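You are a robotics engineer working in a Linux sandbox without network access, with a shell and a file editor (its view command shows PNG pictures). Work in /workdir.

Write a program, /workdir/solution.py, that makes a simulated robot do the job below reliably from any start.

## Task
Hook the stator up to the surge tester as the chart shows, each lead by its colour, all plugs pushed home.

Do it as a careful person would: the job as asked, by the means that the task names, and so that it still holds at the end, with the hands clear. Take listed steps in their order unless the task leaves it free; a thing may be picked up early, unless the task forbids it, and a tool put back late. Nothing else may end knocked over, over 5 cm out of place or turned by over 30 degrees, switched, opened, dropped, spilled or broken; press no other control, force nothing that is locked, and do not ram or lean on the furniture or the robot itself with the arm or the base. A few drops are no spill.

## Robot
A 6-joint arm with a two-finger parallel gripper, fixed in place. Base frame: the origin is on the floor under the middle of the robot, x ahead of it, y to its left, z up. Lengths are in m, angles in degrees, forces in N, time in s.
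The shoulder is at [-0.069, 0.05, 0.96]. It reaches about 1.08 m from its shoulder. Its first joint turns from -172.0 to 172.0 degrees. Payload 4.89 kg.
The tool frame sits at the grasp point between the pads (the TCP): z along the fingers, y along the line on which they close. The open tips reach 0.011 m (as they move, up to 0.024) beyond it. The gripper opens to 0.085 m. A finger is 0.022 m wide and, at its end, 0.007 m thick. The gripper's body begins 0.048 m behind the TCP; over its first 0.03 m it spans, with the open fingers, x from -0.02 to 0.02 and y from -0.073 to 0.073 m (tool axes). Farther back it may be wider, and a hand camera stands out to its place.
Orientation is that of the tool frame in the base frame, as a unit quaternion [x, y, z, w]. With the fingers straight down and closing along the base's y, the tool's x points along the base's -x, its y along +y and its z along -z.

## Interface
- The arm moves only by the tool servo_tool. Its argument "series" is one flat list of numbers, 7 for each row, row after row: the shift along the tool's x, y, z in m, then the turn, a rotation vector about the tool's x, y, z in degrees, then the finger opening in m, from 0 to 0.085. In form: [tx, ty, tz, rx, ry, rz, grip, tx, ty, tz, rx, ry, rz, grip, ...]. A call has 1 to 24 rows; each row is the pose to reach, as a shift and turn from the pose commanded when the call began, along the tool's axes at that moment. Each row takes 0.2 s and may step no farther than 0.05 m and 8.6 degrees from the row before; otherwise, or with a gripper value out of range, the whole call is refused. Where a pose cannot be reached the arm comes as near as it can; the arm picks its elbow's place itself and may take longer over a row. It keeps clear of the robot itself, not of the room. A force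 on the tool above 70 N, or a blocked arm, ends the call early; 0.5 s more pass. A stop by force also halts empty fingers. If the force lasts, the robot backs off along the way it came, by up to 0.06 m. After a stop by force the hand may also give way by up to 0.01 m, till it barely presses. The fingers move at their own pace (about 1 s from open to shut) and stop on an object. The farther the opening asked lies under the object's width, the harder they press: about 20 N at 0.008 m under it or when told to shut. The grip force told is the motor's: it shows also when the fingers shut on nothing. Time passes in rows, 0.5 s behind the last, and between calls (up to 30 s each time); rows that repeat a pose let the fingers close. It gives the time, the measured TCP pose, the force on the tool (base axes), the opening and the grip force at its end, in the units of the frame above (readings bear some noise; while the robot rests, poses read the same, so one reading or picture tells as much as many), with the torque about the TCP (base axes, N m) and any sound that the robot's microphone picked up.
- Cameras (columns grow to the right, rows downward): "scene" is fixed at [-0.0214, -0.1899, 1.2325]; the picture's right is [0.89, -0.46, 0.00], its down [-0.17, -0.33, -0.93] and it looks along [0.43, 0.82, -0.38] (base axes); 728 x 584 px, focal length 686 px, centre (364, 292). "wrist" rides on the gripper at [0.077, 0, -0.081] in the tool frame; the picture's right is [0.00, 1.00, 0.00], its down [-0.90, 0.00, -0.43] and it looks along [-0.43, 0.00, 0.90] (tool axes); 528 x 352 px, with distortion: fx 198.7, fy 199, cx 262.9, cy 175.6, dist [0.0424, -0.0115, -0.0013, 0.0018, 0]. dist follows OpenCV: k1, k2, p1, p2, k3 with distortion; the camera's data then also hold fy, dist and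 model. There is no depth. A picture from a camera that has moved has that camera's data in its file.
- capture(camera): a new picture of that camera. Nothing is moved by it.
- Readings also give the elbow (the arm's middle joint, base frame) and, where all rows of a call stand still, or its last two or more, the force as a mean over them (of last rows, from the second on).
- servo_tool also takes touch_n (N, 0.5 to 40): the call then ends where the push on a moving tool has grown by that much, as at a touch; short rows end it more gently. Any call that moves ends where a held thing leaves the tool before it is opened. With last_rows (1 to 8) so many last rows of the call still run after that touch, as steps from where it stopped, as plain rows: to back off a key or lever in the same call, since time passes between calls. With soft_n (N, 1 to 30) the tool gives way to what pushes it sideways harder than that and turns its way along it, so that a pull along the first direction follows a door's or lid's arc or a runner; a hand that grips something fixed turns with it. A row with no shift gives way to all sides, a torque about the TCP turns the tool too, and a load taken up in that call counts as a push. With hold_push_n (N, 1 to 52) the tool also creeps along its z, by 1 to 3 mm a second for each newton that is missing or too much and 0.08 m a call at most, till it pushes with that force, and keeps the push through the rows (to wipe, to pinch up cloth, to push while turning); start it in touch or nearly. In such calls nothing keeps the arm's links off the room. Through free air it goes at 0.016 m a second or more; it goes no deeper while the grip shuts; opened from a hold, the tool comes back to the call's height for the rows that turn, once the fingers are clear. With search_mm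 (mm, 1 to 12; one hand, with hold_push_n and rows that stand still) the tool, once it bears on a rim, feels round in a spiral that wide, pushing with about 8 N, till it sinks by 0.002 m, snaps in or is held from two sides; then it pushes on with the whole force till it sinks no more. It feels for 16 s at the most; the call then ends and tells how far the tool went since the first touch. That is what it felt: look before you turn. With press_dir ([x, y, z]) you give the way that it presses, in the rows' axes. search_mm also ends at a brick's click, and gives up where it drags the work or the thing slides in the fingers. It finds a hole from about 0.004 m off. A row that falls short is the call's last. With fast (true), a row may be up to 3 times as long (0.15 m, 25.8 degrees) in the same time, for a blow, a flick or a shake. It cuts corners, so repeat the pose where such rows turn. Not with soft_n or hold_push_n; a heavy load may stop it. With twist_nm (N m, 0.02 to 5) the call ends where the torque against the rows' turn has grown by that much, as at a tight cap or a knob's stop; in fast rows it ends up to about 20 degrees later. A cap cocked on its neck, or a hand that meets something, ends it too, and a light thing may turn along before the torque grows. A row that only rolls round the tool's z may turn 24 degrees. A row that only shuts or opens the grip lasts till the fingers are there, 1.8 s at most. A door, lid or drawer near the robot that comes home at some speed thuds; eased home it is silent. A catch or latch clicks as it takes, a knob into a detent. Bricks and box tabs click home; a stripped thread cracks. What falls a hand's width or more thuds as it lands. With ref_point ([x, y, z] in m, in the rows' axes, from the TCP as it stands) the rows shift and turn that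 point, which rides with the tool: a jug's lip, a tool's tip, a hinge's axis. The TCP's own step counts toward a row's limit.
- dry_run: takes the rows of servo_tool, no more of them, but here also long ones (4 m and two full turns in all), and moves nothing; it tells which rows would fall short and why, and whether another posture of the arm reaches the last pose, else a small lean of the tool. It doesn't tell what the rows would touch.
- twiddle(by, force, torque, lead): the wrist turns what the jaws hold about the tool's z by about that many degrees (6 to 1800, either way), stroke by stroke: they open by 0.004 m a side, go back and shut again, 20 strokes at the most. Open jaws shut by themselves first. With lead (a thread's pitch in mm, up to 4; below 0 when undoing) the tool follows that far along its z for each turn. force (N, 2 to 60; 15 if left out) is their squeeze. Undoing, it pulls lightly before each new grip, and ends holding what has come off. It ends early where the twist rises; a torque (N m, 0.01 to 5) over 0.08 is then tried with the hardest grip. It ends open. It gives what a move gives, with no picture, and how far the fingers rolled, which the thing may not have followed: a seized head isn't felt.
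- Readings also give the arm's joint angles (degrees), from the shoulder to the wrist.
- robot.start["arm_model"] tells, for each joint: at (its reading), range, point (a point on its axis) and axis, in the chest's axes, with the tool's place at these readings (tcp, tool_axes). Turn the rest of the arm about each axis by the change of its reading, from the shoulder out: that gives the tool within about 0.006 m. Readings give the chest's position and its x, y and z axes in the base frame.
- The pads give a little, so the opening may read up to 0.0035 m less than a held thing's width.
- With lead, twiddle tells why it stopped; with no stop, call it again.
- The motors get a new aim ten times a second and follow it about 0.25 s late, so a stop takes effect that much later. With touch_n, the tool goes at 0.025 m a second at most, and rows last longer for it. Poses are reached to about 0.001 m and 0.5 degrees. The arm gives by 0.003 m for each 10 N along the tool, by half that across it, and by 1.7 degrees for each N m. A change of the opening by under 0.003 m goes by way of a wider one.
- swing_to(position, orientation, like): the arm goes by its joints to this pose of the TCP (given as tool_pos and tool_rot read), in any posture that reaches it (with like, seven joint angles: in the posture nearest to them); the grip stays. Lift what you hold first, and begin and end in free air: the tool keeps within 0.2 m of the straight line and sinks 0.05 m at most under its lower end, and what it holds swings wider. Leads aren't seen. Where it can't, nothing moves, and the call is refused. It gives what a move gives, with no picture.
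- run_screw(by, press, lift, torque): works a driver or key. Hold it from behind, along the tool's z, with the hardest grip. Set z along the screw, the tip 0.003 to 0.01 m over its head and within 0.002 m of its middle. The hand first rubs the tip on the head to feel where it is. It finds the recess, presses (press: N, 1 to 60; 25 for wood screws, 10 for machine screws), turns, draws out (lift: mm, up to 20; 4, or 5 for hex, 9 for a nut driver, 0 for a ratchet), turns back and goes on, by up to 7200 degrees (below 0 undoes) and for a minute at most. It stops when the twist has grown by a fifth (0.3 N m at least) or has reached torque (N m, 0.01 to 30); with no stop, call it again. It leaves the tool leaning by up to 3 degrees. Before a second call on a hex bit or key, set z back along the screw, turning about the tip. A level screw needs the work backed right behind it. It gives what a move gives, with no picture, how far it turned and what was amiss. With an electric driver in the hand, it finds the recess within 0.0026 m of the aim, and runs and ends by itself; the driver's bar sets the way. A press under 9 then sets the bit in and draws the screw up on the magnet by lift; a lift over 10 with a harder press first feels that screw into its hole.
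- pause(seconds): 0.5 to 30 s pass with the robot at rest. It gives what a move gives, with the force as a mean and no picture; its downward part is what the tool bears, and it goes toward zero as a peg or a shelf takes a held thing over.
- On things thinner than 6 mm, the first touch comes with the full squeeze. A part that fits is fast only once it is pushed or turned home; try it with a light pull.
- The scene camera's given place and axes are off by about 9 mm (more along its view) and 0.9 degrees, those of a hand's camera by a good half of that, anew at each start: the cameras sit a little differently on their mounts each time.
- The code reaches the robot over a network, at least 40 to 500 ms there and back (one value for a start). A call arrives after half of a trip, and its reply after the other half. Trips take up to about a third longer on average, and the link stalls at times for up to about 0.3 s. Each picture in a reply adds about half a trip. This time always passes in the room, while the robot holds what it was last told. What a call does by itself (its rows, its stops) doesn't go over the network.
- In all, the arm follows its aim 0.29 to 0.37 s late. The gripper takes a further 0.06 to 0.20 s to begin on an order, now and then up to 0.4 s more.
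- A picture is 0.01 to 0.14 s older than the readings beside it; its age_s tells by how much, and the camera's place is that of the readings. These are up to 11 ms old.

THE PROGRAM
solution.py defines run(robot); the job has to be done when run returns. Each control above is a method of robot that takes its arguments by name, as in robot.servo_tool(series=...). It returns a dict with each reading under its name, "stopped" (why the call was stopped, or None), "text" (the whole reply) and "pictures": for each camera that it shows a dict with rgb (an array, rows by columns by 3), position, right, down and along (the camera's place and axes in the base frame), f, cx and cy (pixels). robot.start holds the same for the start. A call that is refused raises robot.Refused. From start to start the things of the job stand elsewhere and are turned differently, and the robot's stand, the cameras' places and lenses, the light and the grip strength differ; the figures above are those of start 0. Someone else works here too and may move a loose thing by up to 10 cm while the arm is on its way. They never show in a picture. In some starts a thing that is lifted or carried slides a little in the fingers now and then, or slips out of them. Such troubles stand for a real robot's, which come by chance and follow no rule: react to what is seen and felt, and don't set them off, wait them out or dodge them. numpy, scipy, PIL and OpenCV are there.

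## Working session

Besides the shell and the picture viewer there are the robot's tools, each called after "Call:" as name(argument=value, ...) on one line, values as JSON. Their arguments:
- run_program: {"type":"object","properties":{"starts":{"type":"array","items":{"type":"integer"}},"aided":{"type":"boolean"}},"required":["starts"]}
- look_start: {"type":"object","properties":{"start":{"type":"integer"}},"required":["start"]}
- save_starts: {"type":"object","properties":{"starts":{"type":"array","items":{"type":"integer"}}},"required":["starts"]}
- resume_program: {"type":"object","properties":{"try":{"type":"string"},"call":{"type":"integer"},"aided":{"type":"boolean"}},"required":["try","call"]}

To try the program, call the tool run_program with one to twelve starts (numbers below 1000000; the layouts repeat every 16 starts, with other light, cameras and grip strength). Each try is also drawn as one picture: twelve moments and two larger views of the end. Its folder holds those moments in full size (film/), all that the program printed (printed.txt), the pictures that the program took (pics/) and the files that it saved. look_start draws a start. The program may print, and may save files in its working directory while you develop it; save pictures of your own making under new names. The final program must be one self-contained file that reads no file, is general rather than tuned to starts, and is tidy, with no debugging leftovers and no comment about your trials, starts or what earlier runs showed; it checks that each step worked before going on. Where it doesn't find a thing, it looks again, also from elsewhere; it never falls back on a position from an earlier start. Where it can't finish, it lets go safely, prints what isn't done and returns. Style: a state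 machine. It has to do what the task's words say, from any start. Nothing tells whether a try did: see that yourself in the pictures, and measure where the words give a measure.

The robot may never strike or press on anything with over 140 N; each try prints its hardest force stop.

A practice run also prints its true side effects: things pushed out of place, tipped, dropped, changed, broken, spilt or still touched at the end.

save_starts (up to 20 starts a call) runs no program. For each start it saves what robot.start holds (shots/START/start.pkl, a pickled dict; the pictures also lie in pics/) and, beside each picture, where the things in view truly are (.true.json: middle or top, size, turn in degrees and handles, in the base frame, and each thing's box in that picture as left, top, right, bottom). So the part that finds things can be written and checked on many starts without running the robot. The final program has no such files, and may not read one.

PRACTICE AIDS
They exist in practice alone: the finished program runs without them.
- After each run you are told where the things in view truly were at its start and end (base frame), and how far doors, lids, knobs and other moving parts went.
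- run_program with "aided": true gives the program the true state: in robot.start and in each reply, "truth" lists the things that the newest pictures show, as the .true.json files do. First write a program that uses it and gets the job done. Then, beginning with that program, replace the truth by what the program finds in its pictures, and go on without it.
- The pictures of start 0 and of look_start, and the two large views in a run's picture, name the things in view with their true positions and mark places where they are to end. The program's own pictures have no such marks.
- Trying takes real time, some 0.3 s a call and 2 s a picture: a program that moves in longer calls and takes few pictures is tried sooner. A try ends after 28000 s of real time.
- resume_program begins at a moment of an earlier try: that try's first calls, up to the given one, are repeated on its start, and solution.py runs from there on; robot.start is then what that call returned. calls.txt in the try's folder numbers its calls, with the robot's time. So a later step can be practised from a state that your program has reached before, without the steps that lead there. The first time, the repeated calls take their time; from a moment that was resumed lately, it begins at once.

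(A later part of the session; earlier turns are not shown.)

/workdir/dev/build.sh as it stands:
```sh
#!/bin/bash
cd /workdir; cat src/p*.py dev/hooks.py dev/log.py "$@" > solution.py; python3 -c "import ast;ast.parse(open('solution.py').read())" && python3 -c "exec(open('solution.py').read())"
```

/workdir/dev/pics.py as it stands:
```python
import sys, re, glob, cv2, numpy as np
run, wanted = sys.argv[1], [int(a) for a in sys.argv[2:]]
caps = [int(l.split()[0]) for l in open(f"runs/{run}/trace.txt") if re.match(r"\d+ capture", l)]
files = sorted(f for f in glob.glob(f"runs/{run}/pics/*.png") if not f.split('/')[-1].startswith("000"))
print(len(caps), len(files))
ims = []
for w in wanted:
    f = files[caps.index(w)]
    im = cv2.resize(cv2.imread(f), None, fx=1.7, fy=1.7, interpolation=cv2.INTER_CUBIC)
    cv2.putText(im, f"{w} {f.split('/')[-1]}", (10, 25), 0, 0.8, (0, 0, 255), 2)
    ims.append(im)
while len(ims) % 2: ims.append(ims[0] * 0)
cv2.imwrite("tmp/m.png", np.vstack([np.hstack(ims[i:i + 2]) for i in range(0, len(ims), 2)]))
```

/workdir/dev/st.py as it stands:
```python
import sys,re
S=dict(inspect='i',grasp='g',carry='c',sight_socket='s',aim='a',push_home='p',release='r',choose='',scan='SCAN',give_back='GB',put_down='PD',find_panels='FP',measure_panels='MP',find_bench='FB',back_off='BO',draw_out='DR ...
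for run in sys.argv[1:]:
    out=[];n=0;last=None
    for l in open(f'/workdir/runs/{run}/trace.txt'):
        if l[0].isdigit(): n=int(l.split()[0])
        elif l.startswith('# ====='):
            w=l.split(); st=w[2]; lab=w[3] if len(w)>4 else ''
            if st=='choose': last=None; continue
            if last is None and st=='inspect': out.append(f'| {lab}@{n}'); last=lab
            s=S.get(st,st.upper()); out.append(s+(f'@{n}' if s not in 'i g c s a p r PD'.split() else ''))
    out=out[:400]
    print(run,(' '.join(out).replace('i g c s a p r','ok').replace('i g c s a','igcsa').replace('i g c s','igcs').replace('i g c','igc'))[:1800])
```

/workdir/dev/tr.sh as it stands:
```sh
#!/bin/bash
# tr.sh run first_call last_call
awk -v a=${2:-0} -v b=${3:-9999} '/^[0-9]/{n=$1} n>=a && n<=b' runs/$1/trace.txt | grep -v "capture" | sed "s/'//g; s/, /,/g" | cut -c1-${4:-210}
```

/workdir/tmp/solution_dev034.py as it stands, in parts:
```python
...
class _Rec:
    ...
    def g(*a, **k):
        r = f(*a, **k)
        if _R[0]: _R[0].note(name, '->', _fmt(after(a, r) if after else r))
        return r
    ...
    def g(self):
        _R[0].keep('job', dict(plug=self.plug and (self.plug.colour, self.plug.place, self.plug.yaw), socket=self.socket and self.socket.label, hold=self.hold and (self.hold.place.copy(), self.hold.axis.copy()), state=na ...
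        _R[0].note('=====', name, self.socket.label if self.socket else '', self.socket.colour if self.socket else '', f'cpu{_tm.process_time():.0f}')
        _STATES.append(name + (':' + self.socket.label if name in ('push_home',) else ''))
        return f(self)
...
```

```bash
cd /workdir && dev/build.sh && grep -n "#" src/p*.py | cut -c1-170
```

```text
src/p1_base.py:21:# Lengths are in metres, angles in radians, forces in newtons.
src/p1_base.py:71:# ---------------------------------------------------------------- the hand's shape
src/p1_base.py:118:# ---------------------------------------------------------------- pictures
src/p2_panel.py:3:# ---------------------------------------------------------------- the two socket panels
src/p3_leads.py:3:# ---------------------------------------------------------------- leads and plugs in pictures
src/p4_arm.py:3:# ---------------------------------------------------------------- the arm
src/p5_plan.py:3:# ---------------------------------------------------------------- where the hand may go
src/p6_job.py:3:# ---------------------------------------------------------------- the job
src/p6_job.py:5:# The chart's wiring as colour: (tester's socket, stator's socket), and the sockets' labels from left to right.
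src/p6_job.py:47:        self.seated, self.put_off = [], []  # sockets that have their plugs, and those left for later
src/p6_job.py:48:        self.proud = {}  # socket: how far its plug stands out
src/p6_job.py:49:        self.loose, self.snagged = {}, set()  # colour: plugs on the bench; colours whose lead was felt to hang
src/p6_job.py:52:        self.plug = self.socket = self.pinch = self.hold = None  # the work in hand
src/p6_job.py:69:    # ------------------------------------------------------------ steps that states share
src/p6_job.py:288:    # ------------------------------------------------------------ finding things
src/p6_job.py:454:    # ------------------------------------------------------------ getting hold of a plug
src/p6_job.py:603:    # ------------------------------------------------------------ plugging in
src/p6_job.py:730:    # ------------------------------------------------------------ the end
```

Call:
run_program(starts=[209,210,211,212,215,218,219,221])

```text
start 209: the program ran to its end; ended at 1472 s after 702 calls; force stops 0; side effects: none; picture: runs/039_start209/film.png
truly, at the start (base frame, m): red test lead middle [0.312, -0.536, 0.743]; red test plug middle [0.494, -0.353, 0.746], turned -42.0 degrees; red test plug middle [0.129, -0.718, 0.746], turned -40.0 degrees; yellow test lead middle [0.327, -0.688, 0.743]; yellow test plug middle [0.468, -0.472, 0.746], turned -39.0 degrees; yellow test plug middle [0.195, -0.91, 0.746], turned 148.0 degrees; blue test lead middle [0.264, -0.525, 0.743]; blue test plug middle [0.439, -0.337, 0.746], turned -41.0 degrees; blue test plug middle [0.087, -0.714, 0.746], turned 128.0 degrees; black test lead middle [0.387, -0.695, 0.743]; black test plug middle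 [0.521, -0.474, 0.746], turned -29.0 degrees; black test plug middle [0.253, -0.915, 0.746], turned 0.0 degrees; green test lead middle [0.361, -0.534, 0.743]; green test plug middle [0.541, -0.349, 0.746], turned -42.0 degrees; green test plug middle [0.18, -0.718, 0.746], turned 123.0 degrees
truly, at the end (base frame, m): red test lead middle [0.369, -0.527, 0.757]; red test plug middle [0.579, -0.492, 0.78], turned -133.0 degrees; red test plug middle [0.32, -0.689, 0.78], turned 46.0 degrees; yellow test lead middle [0.389, -0.604, 0.773]; yellow test plug middle [0.551, -0.521, 0.78], turned -134.0 degrees; yellow test plug middle [0.265, -0.746, 0.78], turned -138.0 degrees; blue test lead middle [0.361, -0.494, 0.76]; blue test plug middle [0.523, -0.549, 0.78], turned -126.0 degrees; blue test plug middle [0.375, -0.631, 0.78], turned 48.0 degrees; black test lead middle [0.38, -0.613, 0.786]; black test plug middle [0.492, -0.576, 0.779], turned -134.0 degrees; black test plug middle [0.292, -0.718, 0.78], turned -134.0 degrees; green test lead middle [0.386, -0.537, 0.761]; green test plug middle [0.466, -0.606, 0.78], turned -135.0 degrees; green test plug middle [0.347, -0.66, 0.78], turned 105.0 degrees; stator contact block middle [0.397, -0.762, 0.831], turned -134.0 degrees
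Not done: black plug in SENSE
10 seated; {'scan': 7, 'free_lead': 6, 'peel': 5, 'inspect': 16, 'tow': 1, 'put_down': 2, 'reseat': 5, 'check': 5} pushes 10 last finish

start 210: the program ran to its end; ended at 1873 s after 932 calls; force stops 0; side effects: none; picture: runs/039_start210/film.png
truly, at the start (base frame, m): red test lead middle [0.306, 0.515, 0.743]; red test plug middle [0.297, 0.769, 0.746], turned 18.0 degrees; red test plug middle [0.305, 0.259, 0.746], turned 6.0 degrees; yellow test lead middle [0.367, 0.51, 0.743]; yellow test plug middle [0.367, 0.768, 0.746], turned 2.0 degrees; yellow test plug middle [0.367, 0.252, 0.746], turned 177.0 degrees; blue test lead middle [0.243, 0.463, 0.743]; blue test plug middle [0.245, 0.721, 0.746], turned 2.0 degrees; blue test plug middle [0.24, 0.205, 0.746], turned 156.0 degrees; black test lead middle [0.428, 0.465, 0.743]; black test plug middle [0.428, 0.722, 0.746], turned -4.0 degrees; black test plug middle [0.442, 0.209, 0.746], turned -178.0 degrees; green test lead middle [0.265, 0.593, 0.743]; green test plug middle [0.257, 0.85, 0.746], turned 6.0 degrees; green test plug middle [0.311, 0.347, 0.746], turned -153.0 degrees; small rotor middle [0.41, 0.075, 0.807], turned -90.0 degrees
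truly, at the end (base frame, m): red test lead middle [0.34, 0.536, 0.76]; red test plug middle [0.46, 0.711, 0.78], turned -86.0 degrees; red test plug middle [0.425, 0.369, 0.78], turned 139.0 degrees; yellow test lead middle [0.357, 0.48, 0.761]; yellow test plug middle [0.462, 0.671, 0.78], turned -85.0 degrees; yellow test plug middle [0.429, 0.289, 0.78], turned -93.0 degrees; blue test lead middle [0.263, 0.571, 0.723]; blue test plug middle [0.194, 0.615, 0.529], turned -6.0 degrees; blue test plug middle [0.42, 0.449, 0.78], turned -88.0 degrees; black test lead middle [0.328, 0.47, 0.756]; black test plug middle [0.467, 0.592, 0.78], turned -83.0 degrees; black test plug middle [0.427, 0.329, 0.78], turned -92.0 degrees; green test lead middle [0.317, 0.496, 0.755]; green test plug middle [0.469, 0.552, 0.78], turned 92.0 degrees; green test plug middle [0.423, 0.409, 0.78], turned 95.0 degrees; stator contact block middle [0.532, 0.374, 0.831], turned -87.0 degrees
Not done: blue plug in C
9 seated; {'scan': 21, 'free_lead': 1, 'peel': 1, 'inspect': 26, 'draw_out': 3, 'put_down': 3, 'tow': 1, 'check': 5, 'fetch': 12} pushes 9 last finish

start 211: the program ran to its end; ended at 764 s after 350 calls; force stops 0; side effects: none; picture: runs/039_start211/film.png
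truly, at the start (base frame, m): red test lead middle [0.396, 0.66, 0.743]; red test plug middle [0.412, 0.917, 0.746], turned 2.0 degrees; red test plug middle [0.377, 0.402, 0.746], turned 23.0 degrees; yellow test lead middle [0.467, 0.572, 0.743]; yellow test plug middle [0.471, 0.83, 0.746], turned 1.0 degrees; yellow test plug middle [0.462, 0.314, 0.746], turned 176.0 degrees; blue test lead middle [0.341, 0.521, 0.743]; blue test plug middle [0.342, 0.779, 0.746], turned 2.0 degrees; blue test plug middle [0.338, 0.263, 0.746], turned 172.0 degrees; black test lead middle [0.511, 0.504, 0.743]; black test plug middle [0.498, 0.762, 0.746], turned 4.0 degrees; black test plug middle [0.522, 0.247, 0.746], turned 170.0 degrees; green test lead middle [0.406, 0.579, 0.743]; green test plug middle [0.338, 0.822, 0.746], turned 31.0 degrees; green test plug middle [0.423, 0.323, 0.746], turned -179.0 degrees; small rotor middle [0.51, 0.125, 0.807], turned -90.0 degrees
truly, at the end (base frame, m): red test lead middle [0.466, 0.615, 0.762]; red test plug middle [0.555, 0.749, 0.78], turned 96.0 degrees; red test plug middle [0.564, 0.428, 0.78], turned 78.0 degrees; yellow test lead middle [0.45, 0.532, 0.756]; yellow test plug middle [0.553, 0.709, 0.78], turned 81.0 degrees; yellow test plug middle [0.547, 0.35, 0.78], turned -106.0 degrees; blue test lead middle [0.433, 0.591, 0.761]; blue test plug middle [0.551, 0.669, 0.78], turned -94.0 degrees; blue test plug middle [0.58, 0.506, 0.78], turned -102.0 degrees; black test lead middle [0.438, 0.511, 0.753]; black test plug middle [0.55, 0.629, 0.78], turned -74.0 degrees; black test plug middle [0.555, 0.389, 0.78], turned 153.0 degrees; green test lead middle [0.445, 0.559, 0.76]; green test plug middle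 [0.548, 0.589, 0.78], turned -96.0 degrees; green test plug middle [0.572, 0.467, 0.78], turned 79.0 degrees; stator contact block middle [0.668, 0.406, 0.831], turned -102.0 degrees
All ten plugs are home.
10 seated; {'scan': 1, 'inspect': 11, 'check': 1} pushes 10 last finish

start 212: the program ran to its end; ended at 1046 s after 508 calls; force stops 0; side effects: none; picture: runs/039_start212/film.png
truly, at the start (base frame, m): red test lead middle [0.551, -0.289, 0.743]; red test plug middle [0.552, -0.031, 0.746], turned 2.0 degrees; red test plug middle [0.548, -0.547, 0.746], turned 9.0 degrees; yellow test lead middle [0.653, -0.179, 0.743]; yellow test plug middle [0.631, 0.078, 0.746], turned 5.0 degrees; yellow test plug middle [0.669, -0.437, 0.746], turned 177.0 degrees; blue test lead middle [0.58, -0.387, 0.744]; blue test plug middle [0.517, -0.137, 0.746], turned 13.0 degrees; blue test plug middle [0.641, -0.638, 0.746], turned -167.0 degrees; black test lead middle [0.698, -0.346, 0.743]; black test plug middle [0.661, -0.091, 0.746], turned 10.0 degrees; black test plug middle [0.733, -0.602, 0.746], turned 174.0 degrees; green test lead middle [0.635, -0.277, 0.743]; green test plug middle [0.591, -0.022, 0.746], turned 13.0 degrees; green test plug middle [0.68, -0.531, 0.746], turned 128.0 degrees
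truly, at the end (base frame, m): red test lead middle [0.638, -0.235, 0.764]; red test plug middle [0.757, -0.08, 0.78], turned -92.0 degrees; red test plug middle [0.74, -0.407, 0.78], turned 92.0 degrees; yellow test lead middle [0.644, -0.293, 0.758]; yellow test plug middle [0.754, -0.12, 0.78], turned -91.0 degrees; yellow test plug middle [0.726, -0.486, 0.78], turned -105.0 degrees; blue test lead middle [0.633, -0.272, 0.762]; blue test plug middle [0.752, -0.16, 0.78], turned -89.0 degrees; blue test plug middle [0.755, -0.329, 0.78], turned -100.0 degrees; black test lead middle [0.621, -0.315, 0.755]; black test plug middle [0.75, -0.2, 0.78], turned -92.0 degrees; black test plug middle [0.733, -0.447, 0.78], turned 84.0 degrees; green test lead middle [0.621, -0.271, 0.757]; green test plug middle [0.748, -0.24, 0.78], turned -93.0 degrees; green test plug middle [0.747, -0.368, 0.78], turned 86.0 degrees; stator contact block middle [0.846, -0.427, 0.831], turned -100.0 degrees
All ten plugs are home.
10 seated; {'scan': 1, 'inspect': 19, 'tow': 3, 'draw_out': 1, 'put_down': 2, 'check': 2, 'reseat': 1} pushes 10 last finish

start 215: the program ran to its end; ended at 955 s after 383 calls; force stops 0; side effects: none; picture: runs/039_start215/film.png
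truly, at the start (base frame, m): red test lead middle [0.308, 0.47, 0.743]; red test plug middle [0.295, 0.728, 0.746], turned 6.0 degrees; red test plug middle [0.321, 0.212, 0.746], turned 9.0 degrees; yellow test lead middle [0.44, 0.678, 0.743]; yellow test plug middle [0.451, 0.935, 0.746], turned 0.0 degrees; yellow test plug middle [0.428, 0.42, 0.746], turned 173.0 degrees; blue test lead middle [0.251, 0.585, 0.743]; blue test plug middle [0.26, 0.843, 0.746], turned 0.0 degrees; blue test plug middle [0.241, 0.327, 0.746], turned 169.0 degrees; black test lead middle [0.383, 0.548, 0.743]; black test plug middle [0.398, 0.806, 0.746], turned -3.0 degrees; black test plug middle [0.366, 0.29, 0.746], turned 168.0 degrees; green test lead middle [0.415, 0.503, 0.743]; green test plug middle [0.405, 0.759, 0.746], turned 11.0 degrees; green test plug middle [0.401, 0.245, 0.746], turned 116.0 degrees; stator contact block middle [0.576, 0.399, 0.831], turned -99.0 degrees
truly, at the end (base frame, m): red test lead middle [0.361, 0.553, 0.762]; red test plug middle [0.469, 0.726, 0.78], turned -80.0 degrees; red test plug middle [0.471, 0.415, 0.78], turned 81.0 degrees; yellow test lead middle [0.387, 0.522, 0.754]; yellow test plug middle [0.475, 0.687, 0.78], turned -84.0 degrees; yellow test plug middle [0.458, 0.336, 0.78], turned -104.0 degrees; blue test lead middle [0.349, 0.567, 0.759]; blue test plug middle [0.482, 0.647, 0.78], turned -94.0 degrees; blue test plug middle [0.483, 0.494, 0.78], turned -106.0 degrees; black test lead middle [0.39, 0.533, 0.757]; black test plug middle [0.488, 0.607, 0.78], turned -83.0 degrees; black test plug middle [0.465, 0.376, 0.78], turned 81.0 degrees; green test lead middle [0.391, 0.512, 0.757]; green test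 plug middle [0.494, 0.568, 0.78], turned -82.0 degrees; green test plug middle [0.476, 0.454, 0.78], turned 81.0 degrees; stator contact block middle [0.576, 0.399, 0.831], turned -99.0 degrees
All ten plugs are home.
10 seated; {'scan': 2, 'inspect': 13, 'put_down': 2, 'check': 1} pushes 10 last finish

start 218: the program ran to its end; ended at 1030 s after 517 calls; force stops 0; side effects: none; picture: runs/039_start218/film.png
truly, at the start (base frame, m): red test lead middle [0.343, 0.528, 0.743]; red test plug middle [0.343, 0.786, 0.746], turned 3.0 degrees; red test plug middle [0.343, 0.27, 0.746], turned 6.0 degrees; yellow test lead middle [0.495, 0.394, 0.744]; yellow test plug middle [0.488, 0.636, 0.746], turned -22.0 degrees; yellow test plug middle [0.564, 0.153, 0.746], turned 16.0 degrees; blue test lead middle [0.429, 0.618, 0.743]; blue test plug middle [0.432, 0.875, 0.746], turned 2.0 degrees; blue test plug middle [0.425, 0.364, 0.747], turned -24.0 degrees; black test lead middle [0.412, 0.485, 0.744]; black test plug middle [0.418, 0.74, 0.746], turned 178.0 degrees; black test plug middle [0.417, 0.229, 0.746], turned -1.0 degrees; green test lead middle [0.382, 0.496, 0.743]; green test plug middle [0.377, 0.754, 0.746], turned 3.0 degrees; green test plug middle [0.385, 0.238, 0.746], turned 166.0 degrees; small rotor middle [0.46, 0.075, 0.807], turned -90.0 degrees
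truly, at the end (base frame, m): red test lead middle [0.389, 0.541, 0.76]; red test plug middle [0.502, 0.701, 0.78], turned -95.0 degrees; red test plug middle [0.496, 0.375, 0.78], turned 80.0 degrees; yellow test lead middle [0.411, 0.489, 0.763]; yellow test plug middle [0.502, 0.661, 0.78], turned -87.0 degrees; yellow test plug middle [0.484, 0.296, 0.78], turned -99.0 degrees; blue test lead middle [0.426, 0.54, 0.768]; blue test plug middle [0.503, 0.621, 0.78], turned -87.0 degrees; blue test plug middle [0.509, 0.453, 0.78], turned 82.0 degrees; black test lead middle [0.402, 0.494, 0.756]; black test plug middle [0.504, 0.581, 0.78], turned -90.0 degrees; black test plug middle [0.489, 0.335, 0.78], turned 84.0 degrees; green test lead middle [0.411, 0.495, 0.755]; green test plug middle [0.505, 0.541, 0.78], turned -91.0 degrees; green test plug middle [0.503, 0.414, 0.78], turned 83.0 degrees; stator contact block middle [0.602, 0.357, 0.831], turned -99.0 degrees
All ten plugs are home.
10 seated; {'scan': 4, 'free_lead': 3, 'peel': 2, 'inspect': 17, 'draw_out': 1, 'tow': 1, 'put_down': 1, 'check': 1} pushes 10 last finish

start 219: the program ran to its end; ended at 2498 s after 1422 calls; force stops 0; side effects: sv tester was pushed out of place; picture: runs/039_start219/film.png
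truly, at the start (base frame, m): red test lead middle [0.354, 0.539, 0.744]; red test plug middle [0.424, 0.778, 0.746], turned -33.0 degrees; red test plug middle [0.348, 0.284, 0.746], turned 179.0 degrees; yellow test lead middle [0.49, 0.626, 0.743]; yellow test plug middle [0.502, 0.882, 0.746], turned 178.0 degrees; yellow test plug middle [0.492, 0.369, 0.746], turned 1.0 degrees; blue test lead middle [0.326, 0.644, 0.744]; blue test plug middle [0.344, 0.898, 0.746], turned -180.0 degrees; blue test plug middle [0.323, 0.387, 0.746], turned -5.0 degrees; black test lead middle [0.461, 0.526, 0.743]; black test plug middle [0.448, 0.784, 0.746], turned 8.0 degrees; black test plug middle [0.49, 0.271, 0.746], turned -172.0 degrees; green test lead middle [0.35, 0.605, 0.743]; green test plug middle [0.308, 0.86, 0.746], turned 7.0 degrees; green test plug middle [0.392, 0.351, 0.746], turned 176.0 degrees
truly, at the end (base frame, m): red test lead middle [0.31, 0.35, 0.748]; red test plug middle [0.347, 0.544, 0.78], turned 122.0 degrees; red test plug middle [0.42, 0.135, 0.747], turned 34.0 degrees; yellow test lead middle [0.346, 0.314, 0.757]; yellow test plug middle [0.371, 0.513, 0.78], turned 125.0 degrees; yellow test plug middle [0.458, 0.193, 0.78], turned 117.0 degrees; blue test lead middle [0.237, 0.406, 0.719]; blue test plug middle [0.395, 0.481, 0.78], turned -49.0 degrees; blue test plug middle [0.297, 0.328, 0.749], turned -164.0 degrees; black test lead middle [0.338, 0.261, 0.765]; black test plug middle [0.42, 0.449, 0.78], turned -51.0 degrees; black test plug middle [0.444, 0.23, 0.78], turned -70.0 degrees; green test lead middle [0.318, 0.368, 0.761]; green test plug middle [0.444, 0.418, 0.78], turned -42.0 degrees; green test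 plug middle [0.416, 0.305, 0.78], turned 112.0 degrees; stator contact block middle [0.53, 0.306, 0.831], turned -69.0 degrees
Not done: red plug in U, blue plug in W
8 seated; {'scan': 24, 'free_lead': 2, 'peel': 1, 'inspect': 61, 'draw_out': 30, 'tow': 6, 'put_down': 6, 'postpone': 5, 'check': 5, 'reseat': 1, 'fetch': 14} pushes 9 last finish

start 221: the program ran to its end; ended at 1164 s after 508 calls; force stops 0; side effects: none; picture: runs/039_start221/film.png
truly, at the start (base frame, m): red test lead middle [0.317, 0.484, 0.743]; red test plug middle [0.3, 0.741, 0.746], turned 6.0 degrees; red test plug middle [0.333, 0.226, 0.746], turned 10.0 degrees; yellow test lead middle [0.452, 0.624, 0.743]; yellow test plug middle [0.409, 0.874, 0.746], turned 11.0 degrees; yellow test plug middle [0.466, 0.372, 0.746], turned -3.0 degrees; blue test lead middle [0.281, 0.671, 0.743]; blue test plug middle [0.303, 0.928, 0.746], turned -3.0 degrees; blue test plug middle [0.258, 0.414, 0.746], turned 167.0 degrees; black test lead middle [0.446, 0.517, 0.744]; black test plug middle [0.393, 0.761, 0.747], turned 25.0 degrees; black test plug middle [0.451, 0.26, 0.746], turned -179.0 degrees; green test lead middle [0.378, 0.553, 0.743]; green test plug middle [0.338, 0.808, 0.746], turned 11.0 degrees; green test plug middle [0.417, 0.298, 0.746], turned 176.0 degrees; stator contact block middle [0.6, 0.427, 0.831], turned -89.0 degrees
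truly, at the end (base frame, m): red test lead middle [0.361, 0.561, 0.758]; red test plug middle [0.448, 0.74, 0.78], turned -81.0 degrees; red test plug middle [0.493, 0.426, 0.78], turned -84.0 degrees; yellow test lead middle [0.374, 0.513, 0.758]; yellow test plug middle [0.454, 0.7, 0.78], turned -79.0 degrees; yellow test plug middle [0.493, 0.346, 0.78], turned 92.0 degrees; blue test lead middle [0.344, 0.567, 0.759]; blue test plug middle [0.459, 0.661, 0.78], turned -81.0 degrees; blue test plug middle [0.492, 0.506, 0.78], turned -91.0 degrees; black test lead middle [0.36, 0.513, 0.757]; black test plug middle [0.465, 0.621, 0.78], turned -68.0 degrees; black test plug middle [0.493, 0.386, 0.78], turned -90.0 degrees; green test lead middle [0.38, 0.537, 0.761]; green test plug middle [0.471, 0.582, 0.78], turned -83.0 degrees; green test plug middle [0.492, 0.466, 0.78], turned 94.0 degrees; stator contact block middle [0.6, 0.427, 0.831], turned -89.0 degrees
All ten plugs are home.
10 seated; {'scan': 1, 'inspect': 21, 'draw_out': 2, 'put_down': 3, 'tow': 1, 'check': 1} pushes 10 last finish
```

```bash
cd /workdir && python3 dev/st.py 039_start219 | cut -c1-2500; grep -n "fit -> \[tester" runs/039_start219/trace.txt | awk 'NR%1==0' | cut -c1-120 | head -30
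```

```text
039_start219 FB@0 FP@0 MP@3 SCAN@16 FREE_LEAD@22 SCAN@33 FREE_LEAD@40 PEEL@40 FP@84 SCAN@87 | SENSE@93 i DRAW@96 i g TOW@123 ok | V@173 i g PD ok | A@227 i g PD ok | TH@279 ok | B@313 i i g PD ok | C@371 ok | EARTH@400 ok | FRAME@432 ok | U@461 i i TOW@469 i i TOW@494 i g TOW@520 i g TOW@549 i g TOW@578 POST@582 | W@582 i i g i g FP@601 FP@604 FP@606 FP@608 SCAN@610 CHECK@616 SCAN@623 RESEAT@629 r | SENSE@643 i DRAW@647 i g PD i g PD i g i g PD ok | W@770 i FP@776 FP@779 FP@781 FP@783 SCAN@785 FETCH@791 SCAN@793 FETCH@799 SCAN@801 FETCH@807 SCAN@809 | U@815 i DRAW@818 i i DRAW@842 i DRAW@861 i DRAW@878 i DRAW@895 i DRAW@913 i DRAW@929 POST@932 CHECK@932 SCAN@939 | W@945 i FP@951 FP@954 FP@956 FP@958 SCAN@960 FETCH@966 SCAN@968 FETCH@974 SCAN@976 FETCH@982 SCAN@984 | U@990 i DRAW@993 i DRAW@1011 i DRAW@1029 i DRAW@1047 i DRAW@1066 i DRAW@1084 i DRAW@1101 POST@1105 CHECK@1105 SCAN@1113 FETCH@1119 SCAN@1121 FETCH@1127 SCAN@1129 FETCH@1135 SCAN@1137 FETCH@1143 SCAN@1145 | U@1151 i DRAW@1154 i DRAW@1172 i DRAW@1189 i DRAW@1206 i DRAW@1225 i DRAW@1244 i DRAW@1262 POST@1265 CHECK@1265 SCAN@1272 FETCH@1278 SCAN@1280 FETCH@1286 SCAN@1288 FETCH@1294 SCAN@1296 FETCH@1302 SCAN@1304 | U@1310 i DRAW@1312 i DRAW@1329 i DRAW@1347 i DRAW@1362 i DRAW@1379 i DRAW@1396 i DRAW@1412 POST@1414 CHECK@1414 FINISH@1421
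6:# fit -> [tester, 5, True, [0.5083, 0.6572, 0.7836, 0.3021, -0.0005]]
119:# fit -> [tester, 10, True, [0.5056, 0.6559, 0.7785, 0.3115, 0.0004]]
954:# fit -> [tester, 5, True, [0.402, 0.488, 0.7798, 0.6612, 0.0002]]
974:# fit -> [tester, 4, True, [0.4036, 0.4874, 0.7791, 0.6606, 0.0002]]
1262:# fit -> [tester, 4, True, [0.4024, 0.4881, 0.7792, 0.6601, -0.0005]]
1514:# fit -> [tester, 3, True, [0.4036, 0.4877, 0.779, 0.6595, 0.0001]]
1584:# fit -> [tester, 4, True, [0.4024, 0.4878, 0.7792, 0.6607, -0.0005]]
1832:# fit -> [tester, 4, True, [0.4037, 0.4877, 0.7792, 0.6608, -0.0004]]
```

View /workdir/runs/039_start219/film.png

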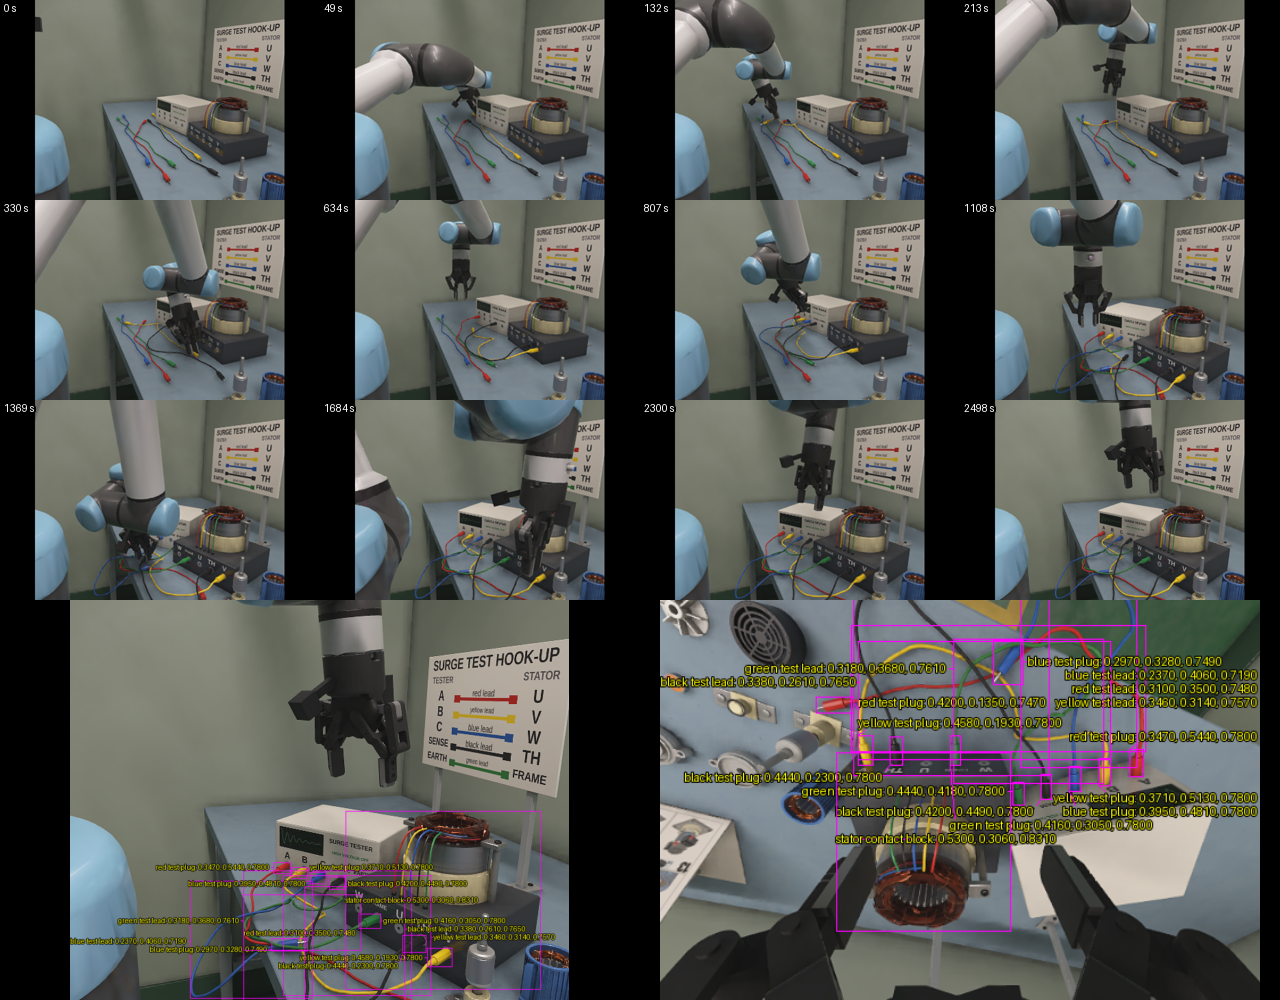

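```bash
cd /workdir && cat > dev/forces.py <<'E'
import re, sys, numpy as np
run=sys.argv[1]; lo,hi=int(sys.argv[2]),int(sys.argv[3]); th=float(sys.argv[4]) if len(sys.argv)>4 else 2.5
state=''
for l in open(f'runs/{run}/trace.txt'):
    if l.startswith('# ====='): state=' '.join(l.split()[2:5])
    m=re.match(r"(\d+) t(\S+) r(\d+) (.*?)p\[([^\]]+)\] F\[([^\]]+)\] w(\S+) g(\S+)(.*)", l)
    if not m or not lo<=int(m[1])<=hi: continue
    F=np.array(eval(m[6]))
    if (np.linalg.norm(F)>th and not state.startswith('push_home')) or 'pop' in m[9] or 'thud' in m[9]:
        print(m[1],m[2],state,'r'+m[3],m[4].strip()[:16],m[5],F.tolist(),m[7],m[8],m[9][:50])
E
python3 dev/forces.py 039_start219 400 650; dev/tr.sh 039_start219 582 604 170
```

```text
462 894.2 inspect U red r1  0.4818, 0.4524, 0.8986 [0.1, -1.6, -2.2] 0.0217 0.2  
463 898.6 inspect U red r15  0.2936, 0.2725, 0.8937 [28.8, 25.0, -26.1] 0.0338 12.0  
464 902.2 inspect U red r2 {'touch_n': 8} 0.2838, 0.2602, 0.8308 [6.8, 11.3, -2.6] 0.031 3.3  
466 903.7 inspect U red r2  0.29, 0.2635, 0.8921 [28.7, 26.5, -25.3] 0.0337 11.6  
467 905.1 inspect U red r3  0.2986, 0.1583, 0.9004 [5.2, 3.9, -8.2] 0.0308 2.5  {'heard': 'pop'}
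478 927.5 tow U red r1 {'touch_n': 4} 0.3833, 0.2204, 0.7884 [-0.1, -0.3, 3.1] 0.0141 0.1  
486 940.9 tow U red r3  0.3931, 0.2564, 0.7786 [-6.2, -1.3, 0.9] 0.0131 0.1  
501 968.4 tow U red r3 {'touch_n': 8} 0.4093, 0.234, 0.8211 [-3.3, -2.6, 0.6] 0.0137 0.1  {'stopped': 'stopped in row 3: the force on the t
502 969.8 tow U red r3  0.4095, 0.234, 0.8213 [-2.3, -1.5, 0.6] 0.0137 0.0  
514 989.4 grasp U red r1 {'touch_n': 4} 0.4018, 0.1986, 0.7879 [1.0, 0.4, 2.7] 0.0239 0.4  
528 1013.8 tow U red r3  0.4082, 0.2552, 0.84 [-2.6, -0.6, 0.3] 0.0135 0.0  
529 1014.8 tow U red r1  0.4082, 0.2552, 0.84 [-2.9, -0.6, 0.4] 0.0135 0.1  
530 1016.4 tow U red r4  0.4082, 0.2552, 0.84 [-2.7, -0.4, 0.4] 0.0135 0.1  
556 1061.9 tow U red r3 {'touch_n': 8} 0.4036, 0.2742, 0.8412 [-18.4, -5.5, 19.3] 0.0134 0.2  {'stopped': 'stopped in row 3: the force on the t
557 1063.3 tow U red r3  0.4032, 0.274, 0.8415 [-2.3, -1.3, 1.5] 0.0134 0.1  
558 1064.2 tow U red r1  0.4032, 0.274, 0.8415 [-2.6, -1.2, 1.4] 0.0134 0.1  
559 1065.8 tow U red r4  0.4032, 0.274, 0.8415 [-2.5, -1.5, 1.7] 0.0134 0.2  
637 1204.5 reseat C blue r6  0.4319, 0.2254, 0.8001 [-7.3, -2.4, 2.1] 0.0127 34.2  
638 1206.1 reseat C blue r4  0.4329, 0.2256, 0.8005 [-11.7, -1.8, 2.1] 0.0127 34.8  
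639 1207.6 reseat C blue r4  0.433, 0.2258, 0.8007 [-13.3, -4.6, 0.6] 0.0127 34.6  
640 1209.0 reseat C blue r3  0.433, 0.2259, 0.8008 [-14.5, -7.6, 0.6] 0.0127 34.4  
641 1210.5 reseat C blue r4  0.4329, 0.2258, 0.8005 [-3.9, -2.2, -0.1] 0.0127 35.0  
# loose_plugs -> [red@[0.4007,0.1865,0.7465] y255.1 p0.0 c49]
# replace_plug -> red@[0.4007,0.1865,0.7465] y255.1 p0.0 c49
# cable_pinch -> pinch P[0.3985,0.2913,0.766] y-69 t10 w14 cr0.12
# free_spot -> red@[0.375,0.2451,0.7465] y255.1 p0.0
# ===== postpone U red cpu33
# ===== choose U red cpu33
# ===== inspect W blue cpu33
583 t1104.2 r1  p[0.4336,0.2393,0.8999] F[0.2,0.5,0.6] w0.085 g0.0 
584 t1107.8 r14  p[0.2602,0.371,0.9017] F[-0.1,-0.4,0.3] w0.0298 g0.0 
585 t1111.7 r2 {touch_n: 8} p[0.2608,0.3713,0.8216] F[-0.1,-0.3,0.8] w0.0298 g0.2 
# loose_plugs -> [blue@[0.4216,0.4854,0.7465] y35.5 p0.0 c30]
# replace_plug -> blue@[0.4216,0.4854,0.7465] y35.5 p0.0 c30
# ===== inspect W blue cpu33
587 t1113.3 r2  p[0.2611,0.3716,0.8984] F[-0.8,0.1,0.4] w0.0298 g0.0 
588 t1117.3 r16  p[0.4031,0.5478,0.9006] F[-0.2,0.3,-0.5] w0.0298 g0.0 
589 t1118.9 r2 {touch_n: 8} p[0.4038,0.5478,0.8894] F[0.7,0.7,1.2] w0.0298 g0.1 {stopped: stopped in row 1: the force on the tool changed by as much a}
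# loose_plugs -> [blue@[0.3976,0.472,0.7465] y37.3 p0.0 c19]
# replace_plug -> blue@[0.3976,0.472,0.7465] y37.3 p0.0 c19
# grasp -> pinch P[0.3898,0.466,0.7668] y37 t20 w24 cr0.00
# ===== grasp W blue cpu33
591 t1120.2 r1  p[0.4024,0.5479,0.899] F[0.4,-0.3,0.5] w0.0298 g0.0 
592 t1121.8 r4  p[0.3914,0.4677,0.9009] F[0.5,0.8,0.6] w0.0236 g0.1 
593 t1125.9 r3 {touch_n: 8} p[0.3925,0.4666,0.8175] F[0.3,0.1,0.3] w0.0236 g0.0 
# grasp -> pinch P[0.3864,0.4712,0.7668] y37 t20 w24 cr0.00
# ===== inspect W blue cpu33
595 t1127.6 r3  p[0.3921,0.465,0.9] F[0.2,0.4,0.3] w0.0236 g0.1 
596 t1129.2 r4  p[0.3779,0.5346,0.8999] F[1.1,0.1,-0.7] w0.0294 g0.0 
597 t1130.8 r2 {touch_n: 8} p[0.3779,0.5344,0.8892] F[0.1,0.5,1.2] w0.0298 g0.3 {stopped: stopped in row 1: the force on the tool changed by as much a}
# loose_plugs -> [blue@[0.4063,0.4776,0.7465] y38.3 p0.0 c27]
# replace_plug -> blue@[0.4063,0.4776,0.7465] y38.3 p0.0 c27
# grasp -> pinch P[0.3985,0.4715,0.7668] y38 t20 w24 cr0.12
# ===== grasp W blue cpu34
599 t1132.1 r1  p[0.3777,0.5344,0.8996] F[-0.4,0.6,-0.4] w0.0297 g0.1 
600 t1133.7 r4  p[0.3974,0.4724,0.8999] F[-0.3,-1.1,0.3] w0.0237 g0.1 
601 t1135.5 r3 {touch_n: 8} p[0.3976,0.4732,0.8849] F[-0.6,-0.3,2.0] w0.0237 g0.1 {stopped: stopped in row 1: the force on the tool changed by as much a}
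# ===== find_panels W blue cpu34
602 t1136.4 r1  p[0.3974,0.4734,0.9] F[1.0,0.4,-0.1] w0.0237 g0.0 
603 t1138.2 r5  p[0.3328,0.5444,0.9939] F[0.4,-0.1,0.9] w0.0852 g0.1 
# is_in_place -> False
# is_in_place -> False
# ===== find_panels W blue cpu37
```

```bash
cd /workdir && dev/tr.sh 039_start219 432 468 190; dev/py dev/pics.py 039_start219 $(grep -E "^(44[0-9]|45[0-9]|46[0-9]) capture" runs/039_start219/trace.txt | cut -d' ' -f1 | tr '\n' ' ')
```

```text
432 t834.3 r5  p[0.4821,0.564,0.8615] F[-0.6,0.8,-0.5] w0.0222 g0.2 
# ===== choose EARTH green cpu27
# ===== inspect FRAME green cpu27
433 t835.3 r1  p[0.4815,0.5657,0.8993] F[-0.4,-0.5,-0.7] w0.0222 g0.1 
434 t839.4 r16  p[0.3322,0.3229,0.8991] F[-0.7,0.0,-0.7] w0.0303 g0.1 
435 t843.1 r2 {touch_n: 8} p[0.3339,0.3209,0.8235] F[-0.9,-0.3,0.0] w0.0303 g0.0 
# loose_plugs -> [green@[0.3879,0.3625,0.7465] y295.3 p-0.0 c16]
# replace_plug -> green@[0.3879,0.3625,0.7465] y295.3 p-0.0 c16
# grasp -> pinch P[0.3836,0.3715,0.7668] y295 t20 w24 cr0.07
# ===== grasp FRAME green cpu27
437 t844.7 r2  p[0.3359,0.319,0.9006] F[-0.2,0.4,-0.3] w0.0303 g0.0 
438 t846.6 r6  p[0.3833,0.3776,0.899] F[0.3,0.7,0.0] w0.0235 g0.1 
439 t850.7 r3 {touch_n: 8} p[0.3853,0.3727,0.8159] F[0.5,-1.0,-1.2] w0.0235 g0.1 
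# grasp -> pinch P[0.3836,0.3714,0.7668] y296 t20 w24 cr0.07
441 t853.0 r2 {touch_n: 4} p[0.3838,0.373,0.789] F[0.1,-0.1,-0.1] w0.0235 g0.1 
442 t854.0 r1 {touch_n: 4} p[0.3838,0.3729,0.789] F[-0.3,-0.2,0.2] w0.0235 g0.0 
443 t855.5 r4 {touch_n: 3} p[0.3834,0.3709,0.7728] F[-0.4,-0.1,0.4] w0.0235 g0.1 
444 t857.7 r8 {touch_n: 2} p[0.3834,0.3713,0.7663] F[0.0,0.6,-0.5] w0.0235 g0.1 {stopped: stopped in row 8: the force on the tool changed by as much a}
445 t858.6 r1  p[0.3835,0.3711,0.7673] F[-0.1,0.0,1.3] w0.0235 g0.1 
# touch_down -> -0.0004
446 t861.0 r3  p[0.3833,0.3711,0.7671] F[-0.2,0.1,0.1] w0.0128 g13.2 
# grip_lightly -> -0.0004
447 t862.6 r3  p[0.3833,0.3711,0.7671] F[0.0,-0.0,-0.1] w0.0128 g33.1 
# ===== carry FRAME green cpu28
# way_round -> [P[0.4233,0.4484,0.8836] y4 t31]
448 t869.9 r13 {touch_n: 4} p[0.4223,0.4495,0.8842] F[0.1,-0.3,-0.4] w0.0128 g33.2 
# ===== sight_socket FRAME green cpu28
# is_in_place -> True
# ===== aim FRAME green cpu28
450 t873.3 r4 {touch_n: 4} p[0.4339,0.4496,0.8245] F[0.1,0.7,-1.3] w0.0128 g33.7 
# refit -> [hold[-1.3,0.0,22.5] y-0.0 t20.2,hold[-1.0,-0.2,23.0] y-0.4 t24.2,0.8696]
# roll_at -> 0.0
452 t877.6 r7 {touch_n: 4} p[0.4919,0.455,0.7988] F[0.3,0.0,0.0] w0.0128 g33.7 
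453 t878.6 r1 {touch_n: 4} p[0.495,0.4546,0.7998] F[-0.3,0.3,-0.6] w0.0128 g33.4 
# ===== push_home FRAME green cpu28
454 t880.1 r7 {touch_n: 3} p[0.4986,0.454,0.7997] F[-0.5,0.1,0.4] w0.0128 g33.8 {stopped: stopped in row 4: the force on the tool changed by as much a}
455 t883.4 r5 {hold_push_n: 9,search_mm: 5,press_dir: [-0.94,-0.0,0.34]} p[0.5074,0.455,0.8013] F[-4.9,-1.1,1.6] w0.0128 g33.2 {stopped: stopped in row 5: it sank and bears again,or is held 
456 t885.2 r5  p[0.5096,0.4555,0.8012] F[-8.5,-2.0,1.2] w0.0128 g33.3 
457 t886.8 r4  p[0.5118,0.4553,0.8014] F[-8.3,-1.0,1.1] w0.0128 g33.3 {heard: snap}
458 t888.3 r4  p[0.512,0.4551,0.8015] F[-14.7,-0.0,1.8] w0.0128 g33.4 
459 t889.9 r4  p[0.5118,0.4552,0.8013] F[-4.2,0.6,-0.3] w0.0128 g33.4 
# press -> [True,hold[-1.3,-0.2,22.5] y-0.0 t20.2,hold[-1.6,0.4,24.5] y0.3 t18.6]
# ===== release FRAME green cpu28
460 t891.4 r3  p[0.5129,0.4551,0.8021] F[-0.6,-0.1,0.0] w0.0217 g0.0 
461 t893.2 r5  p[0.482,0.4513,0.8615] F[-0.6,-0.4,-0.9] w0.0217 g0.7 
# ===== choose FRAME green cpu28
# ===== inspect U red cpu28
462 t894.2 r1  p[0.4818,0.4524,0.8986] F[0.1,-1.6,-2.2] w0.0217 g0.2 
463 t898.6 r15  p[0.2936,0.2725,0.8937] F[28.8,25.0,-26.1] w0.0338 g12.0 
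464 t902.2 r2 {touch_n: 8} p[0.2838,0.2602,0.8308] F[6.8,11.3,-2.6] w0.031 g3.3 
# loose_plugs -> [red@[0.3619,0.1911,0.7465] y280.6 p0.0 c37]
# replace_plug -> red@[0.3619,0.1911,0.7465] y280.6 p0.0 c37
# ===== inspect U red cpu28
466 t903.7 r2  p[0.29,0.2635,0.8921] F[28.7,26.5,-25.3] w0.0337 g11.6 
467 t905.1 r3  p[0.2986,0.1583,0.9004] F[5.2,3.9,-8.2] w0.0308 g2.5 {heard: pop}
468 t908.9 r2 {touch_n: 8} p[0.3084,0.1573,0.8305] F[1.1,-0.2,-0.7] w0.03 g0.0 
255 255
```

View /workdir/tmp/m.png

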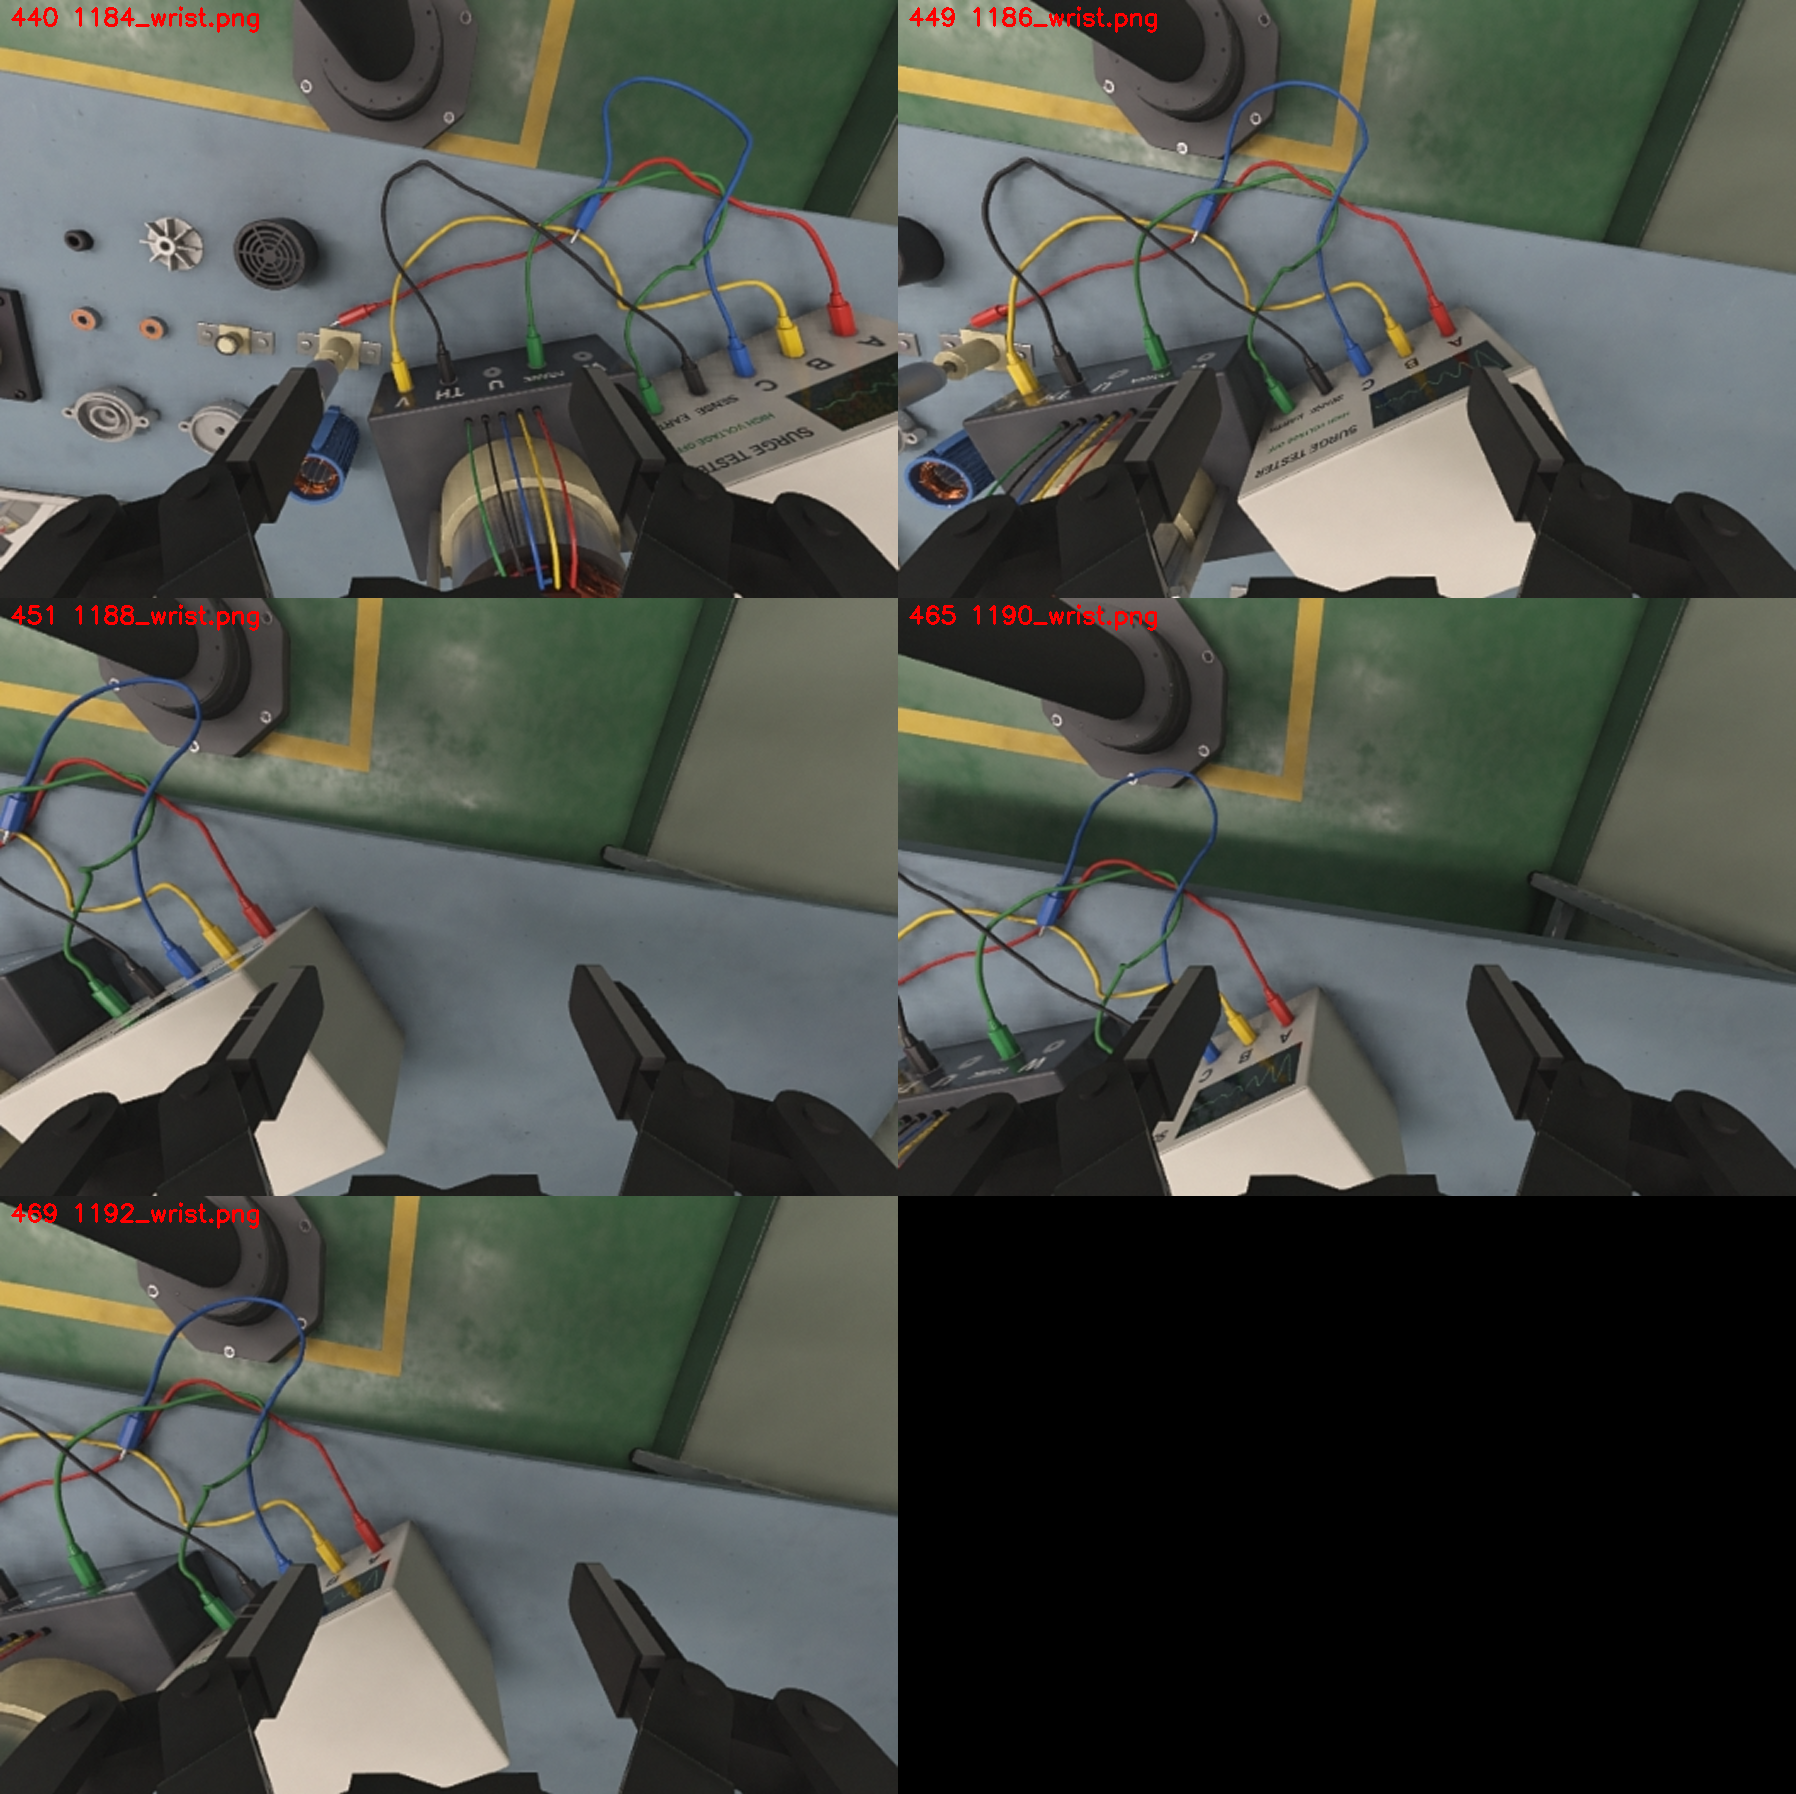

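```bash
cd /workdir && sed -i 's/^files = sorted(\(.*\))$/files = sorted((\1), key=lambda f: int(f.split("\/")[-1].split("_")[0]))/; s/fx=1.7, fy=1.7/fx=1.4, fy=1.4/' dev/pics.py && dev/py dev/pics.py 039_start219 440 449 451 465
```

```text
255 255
```

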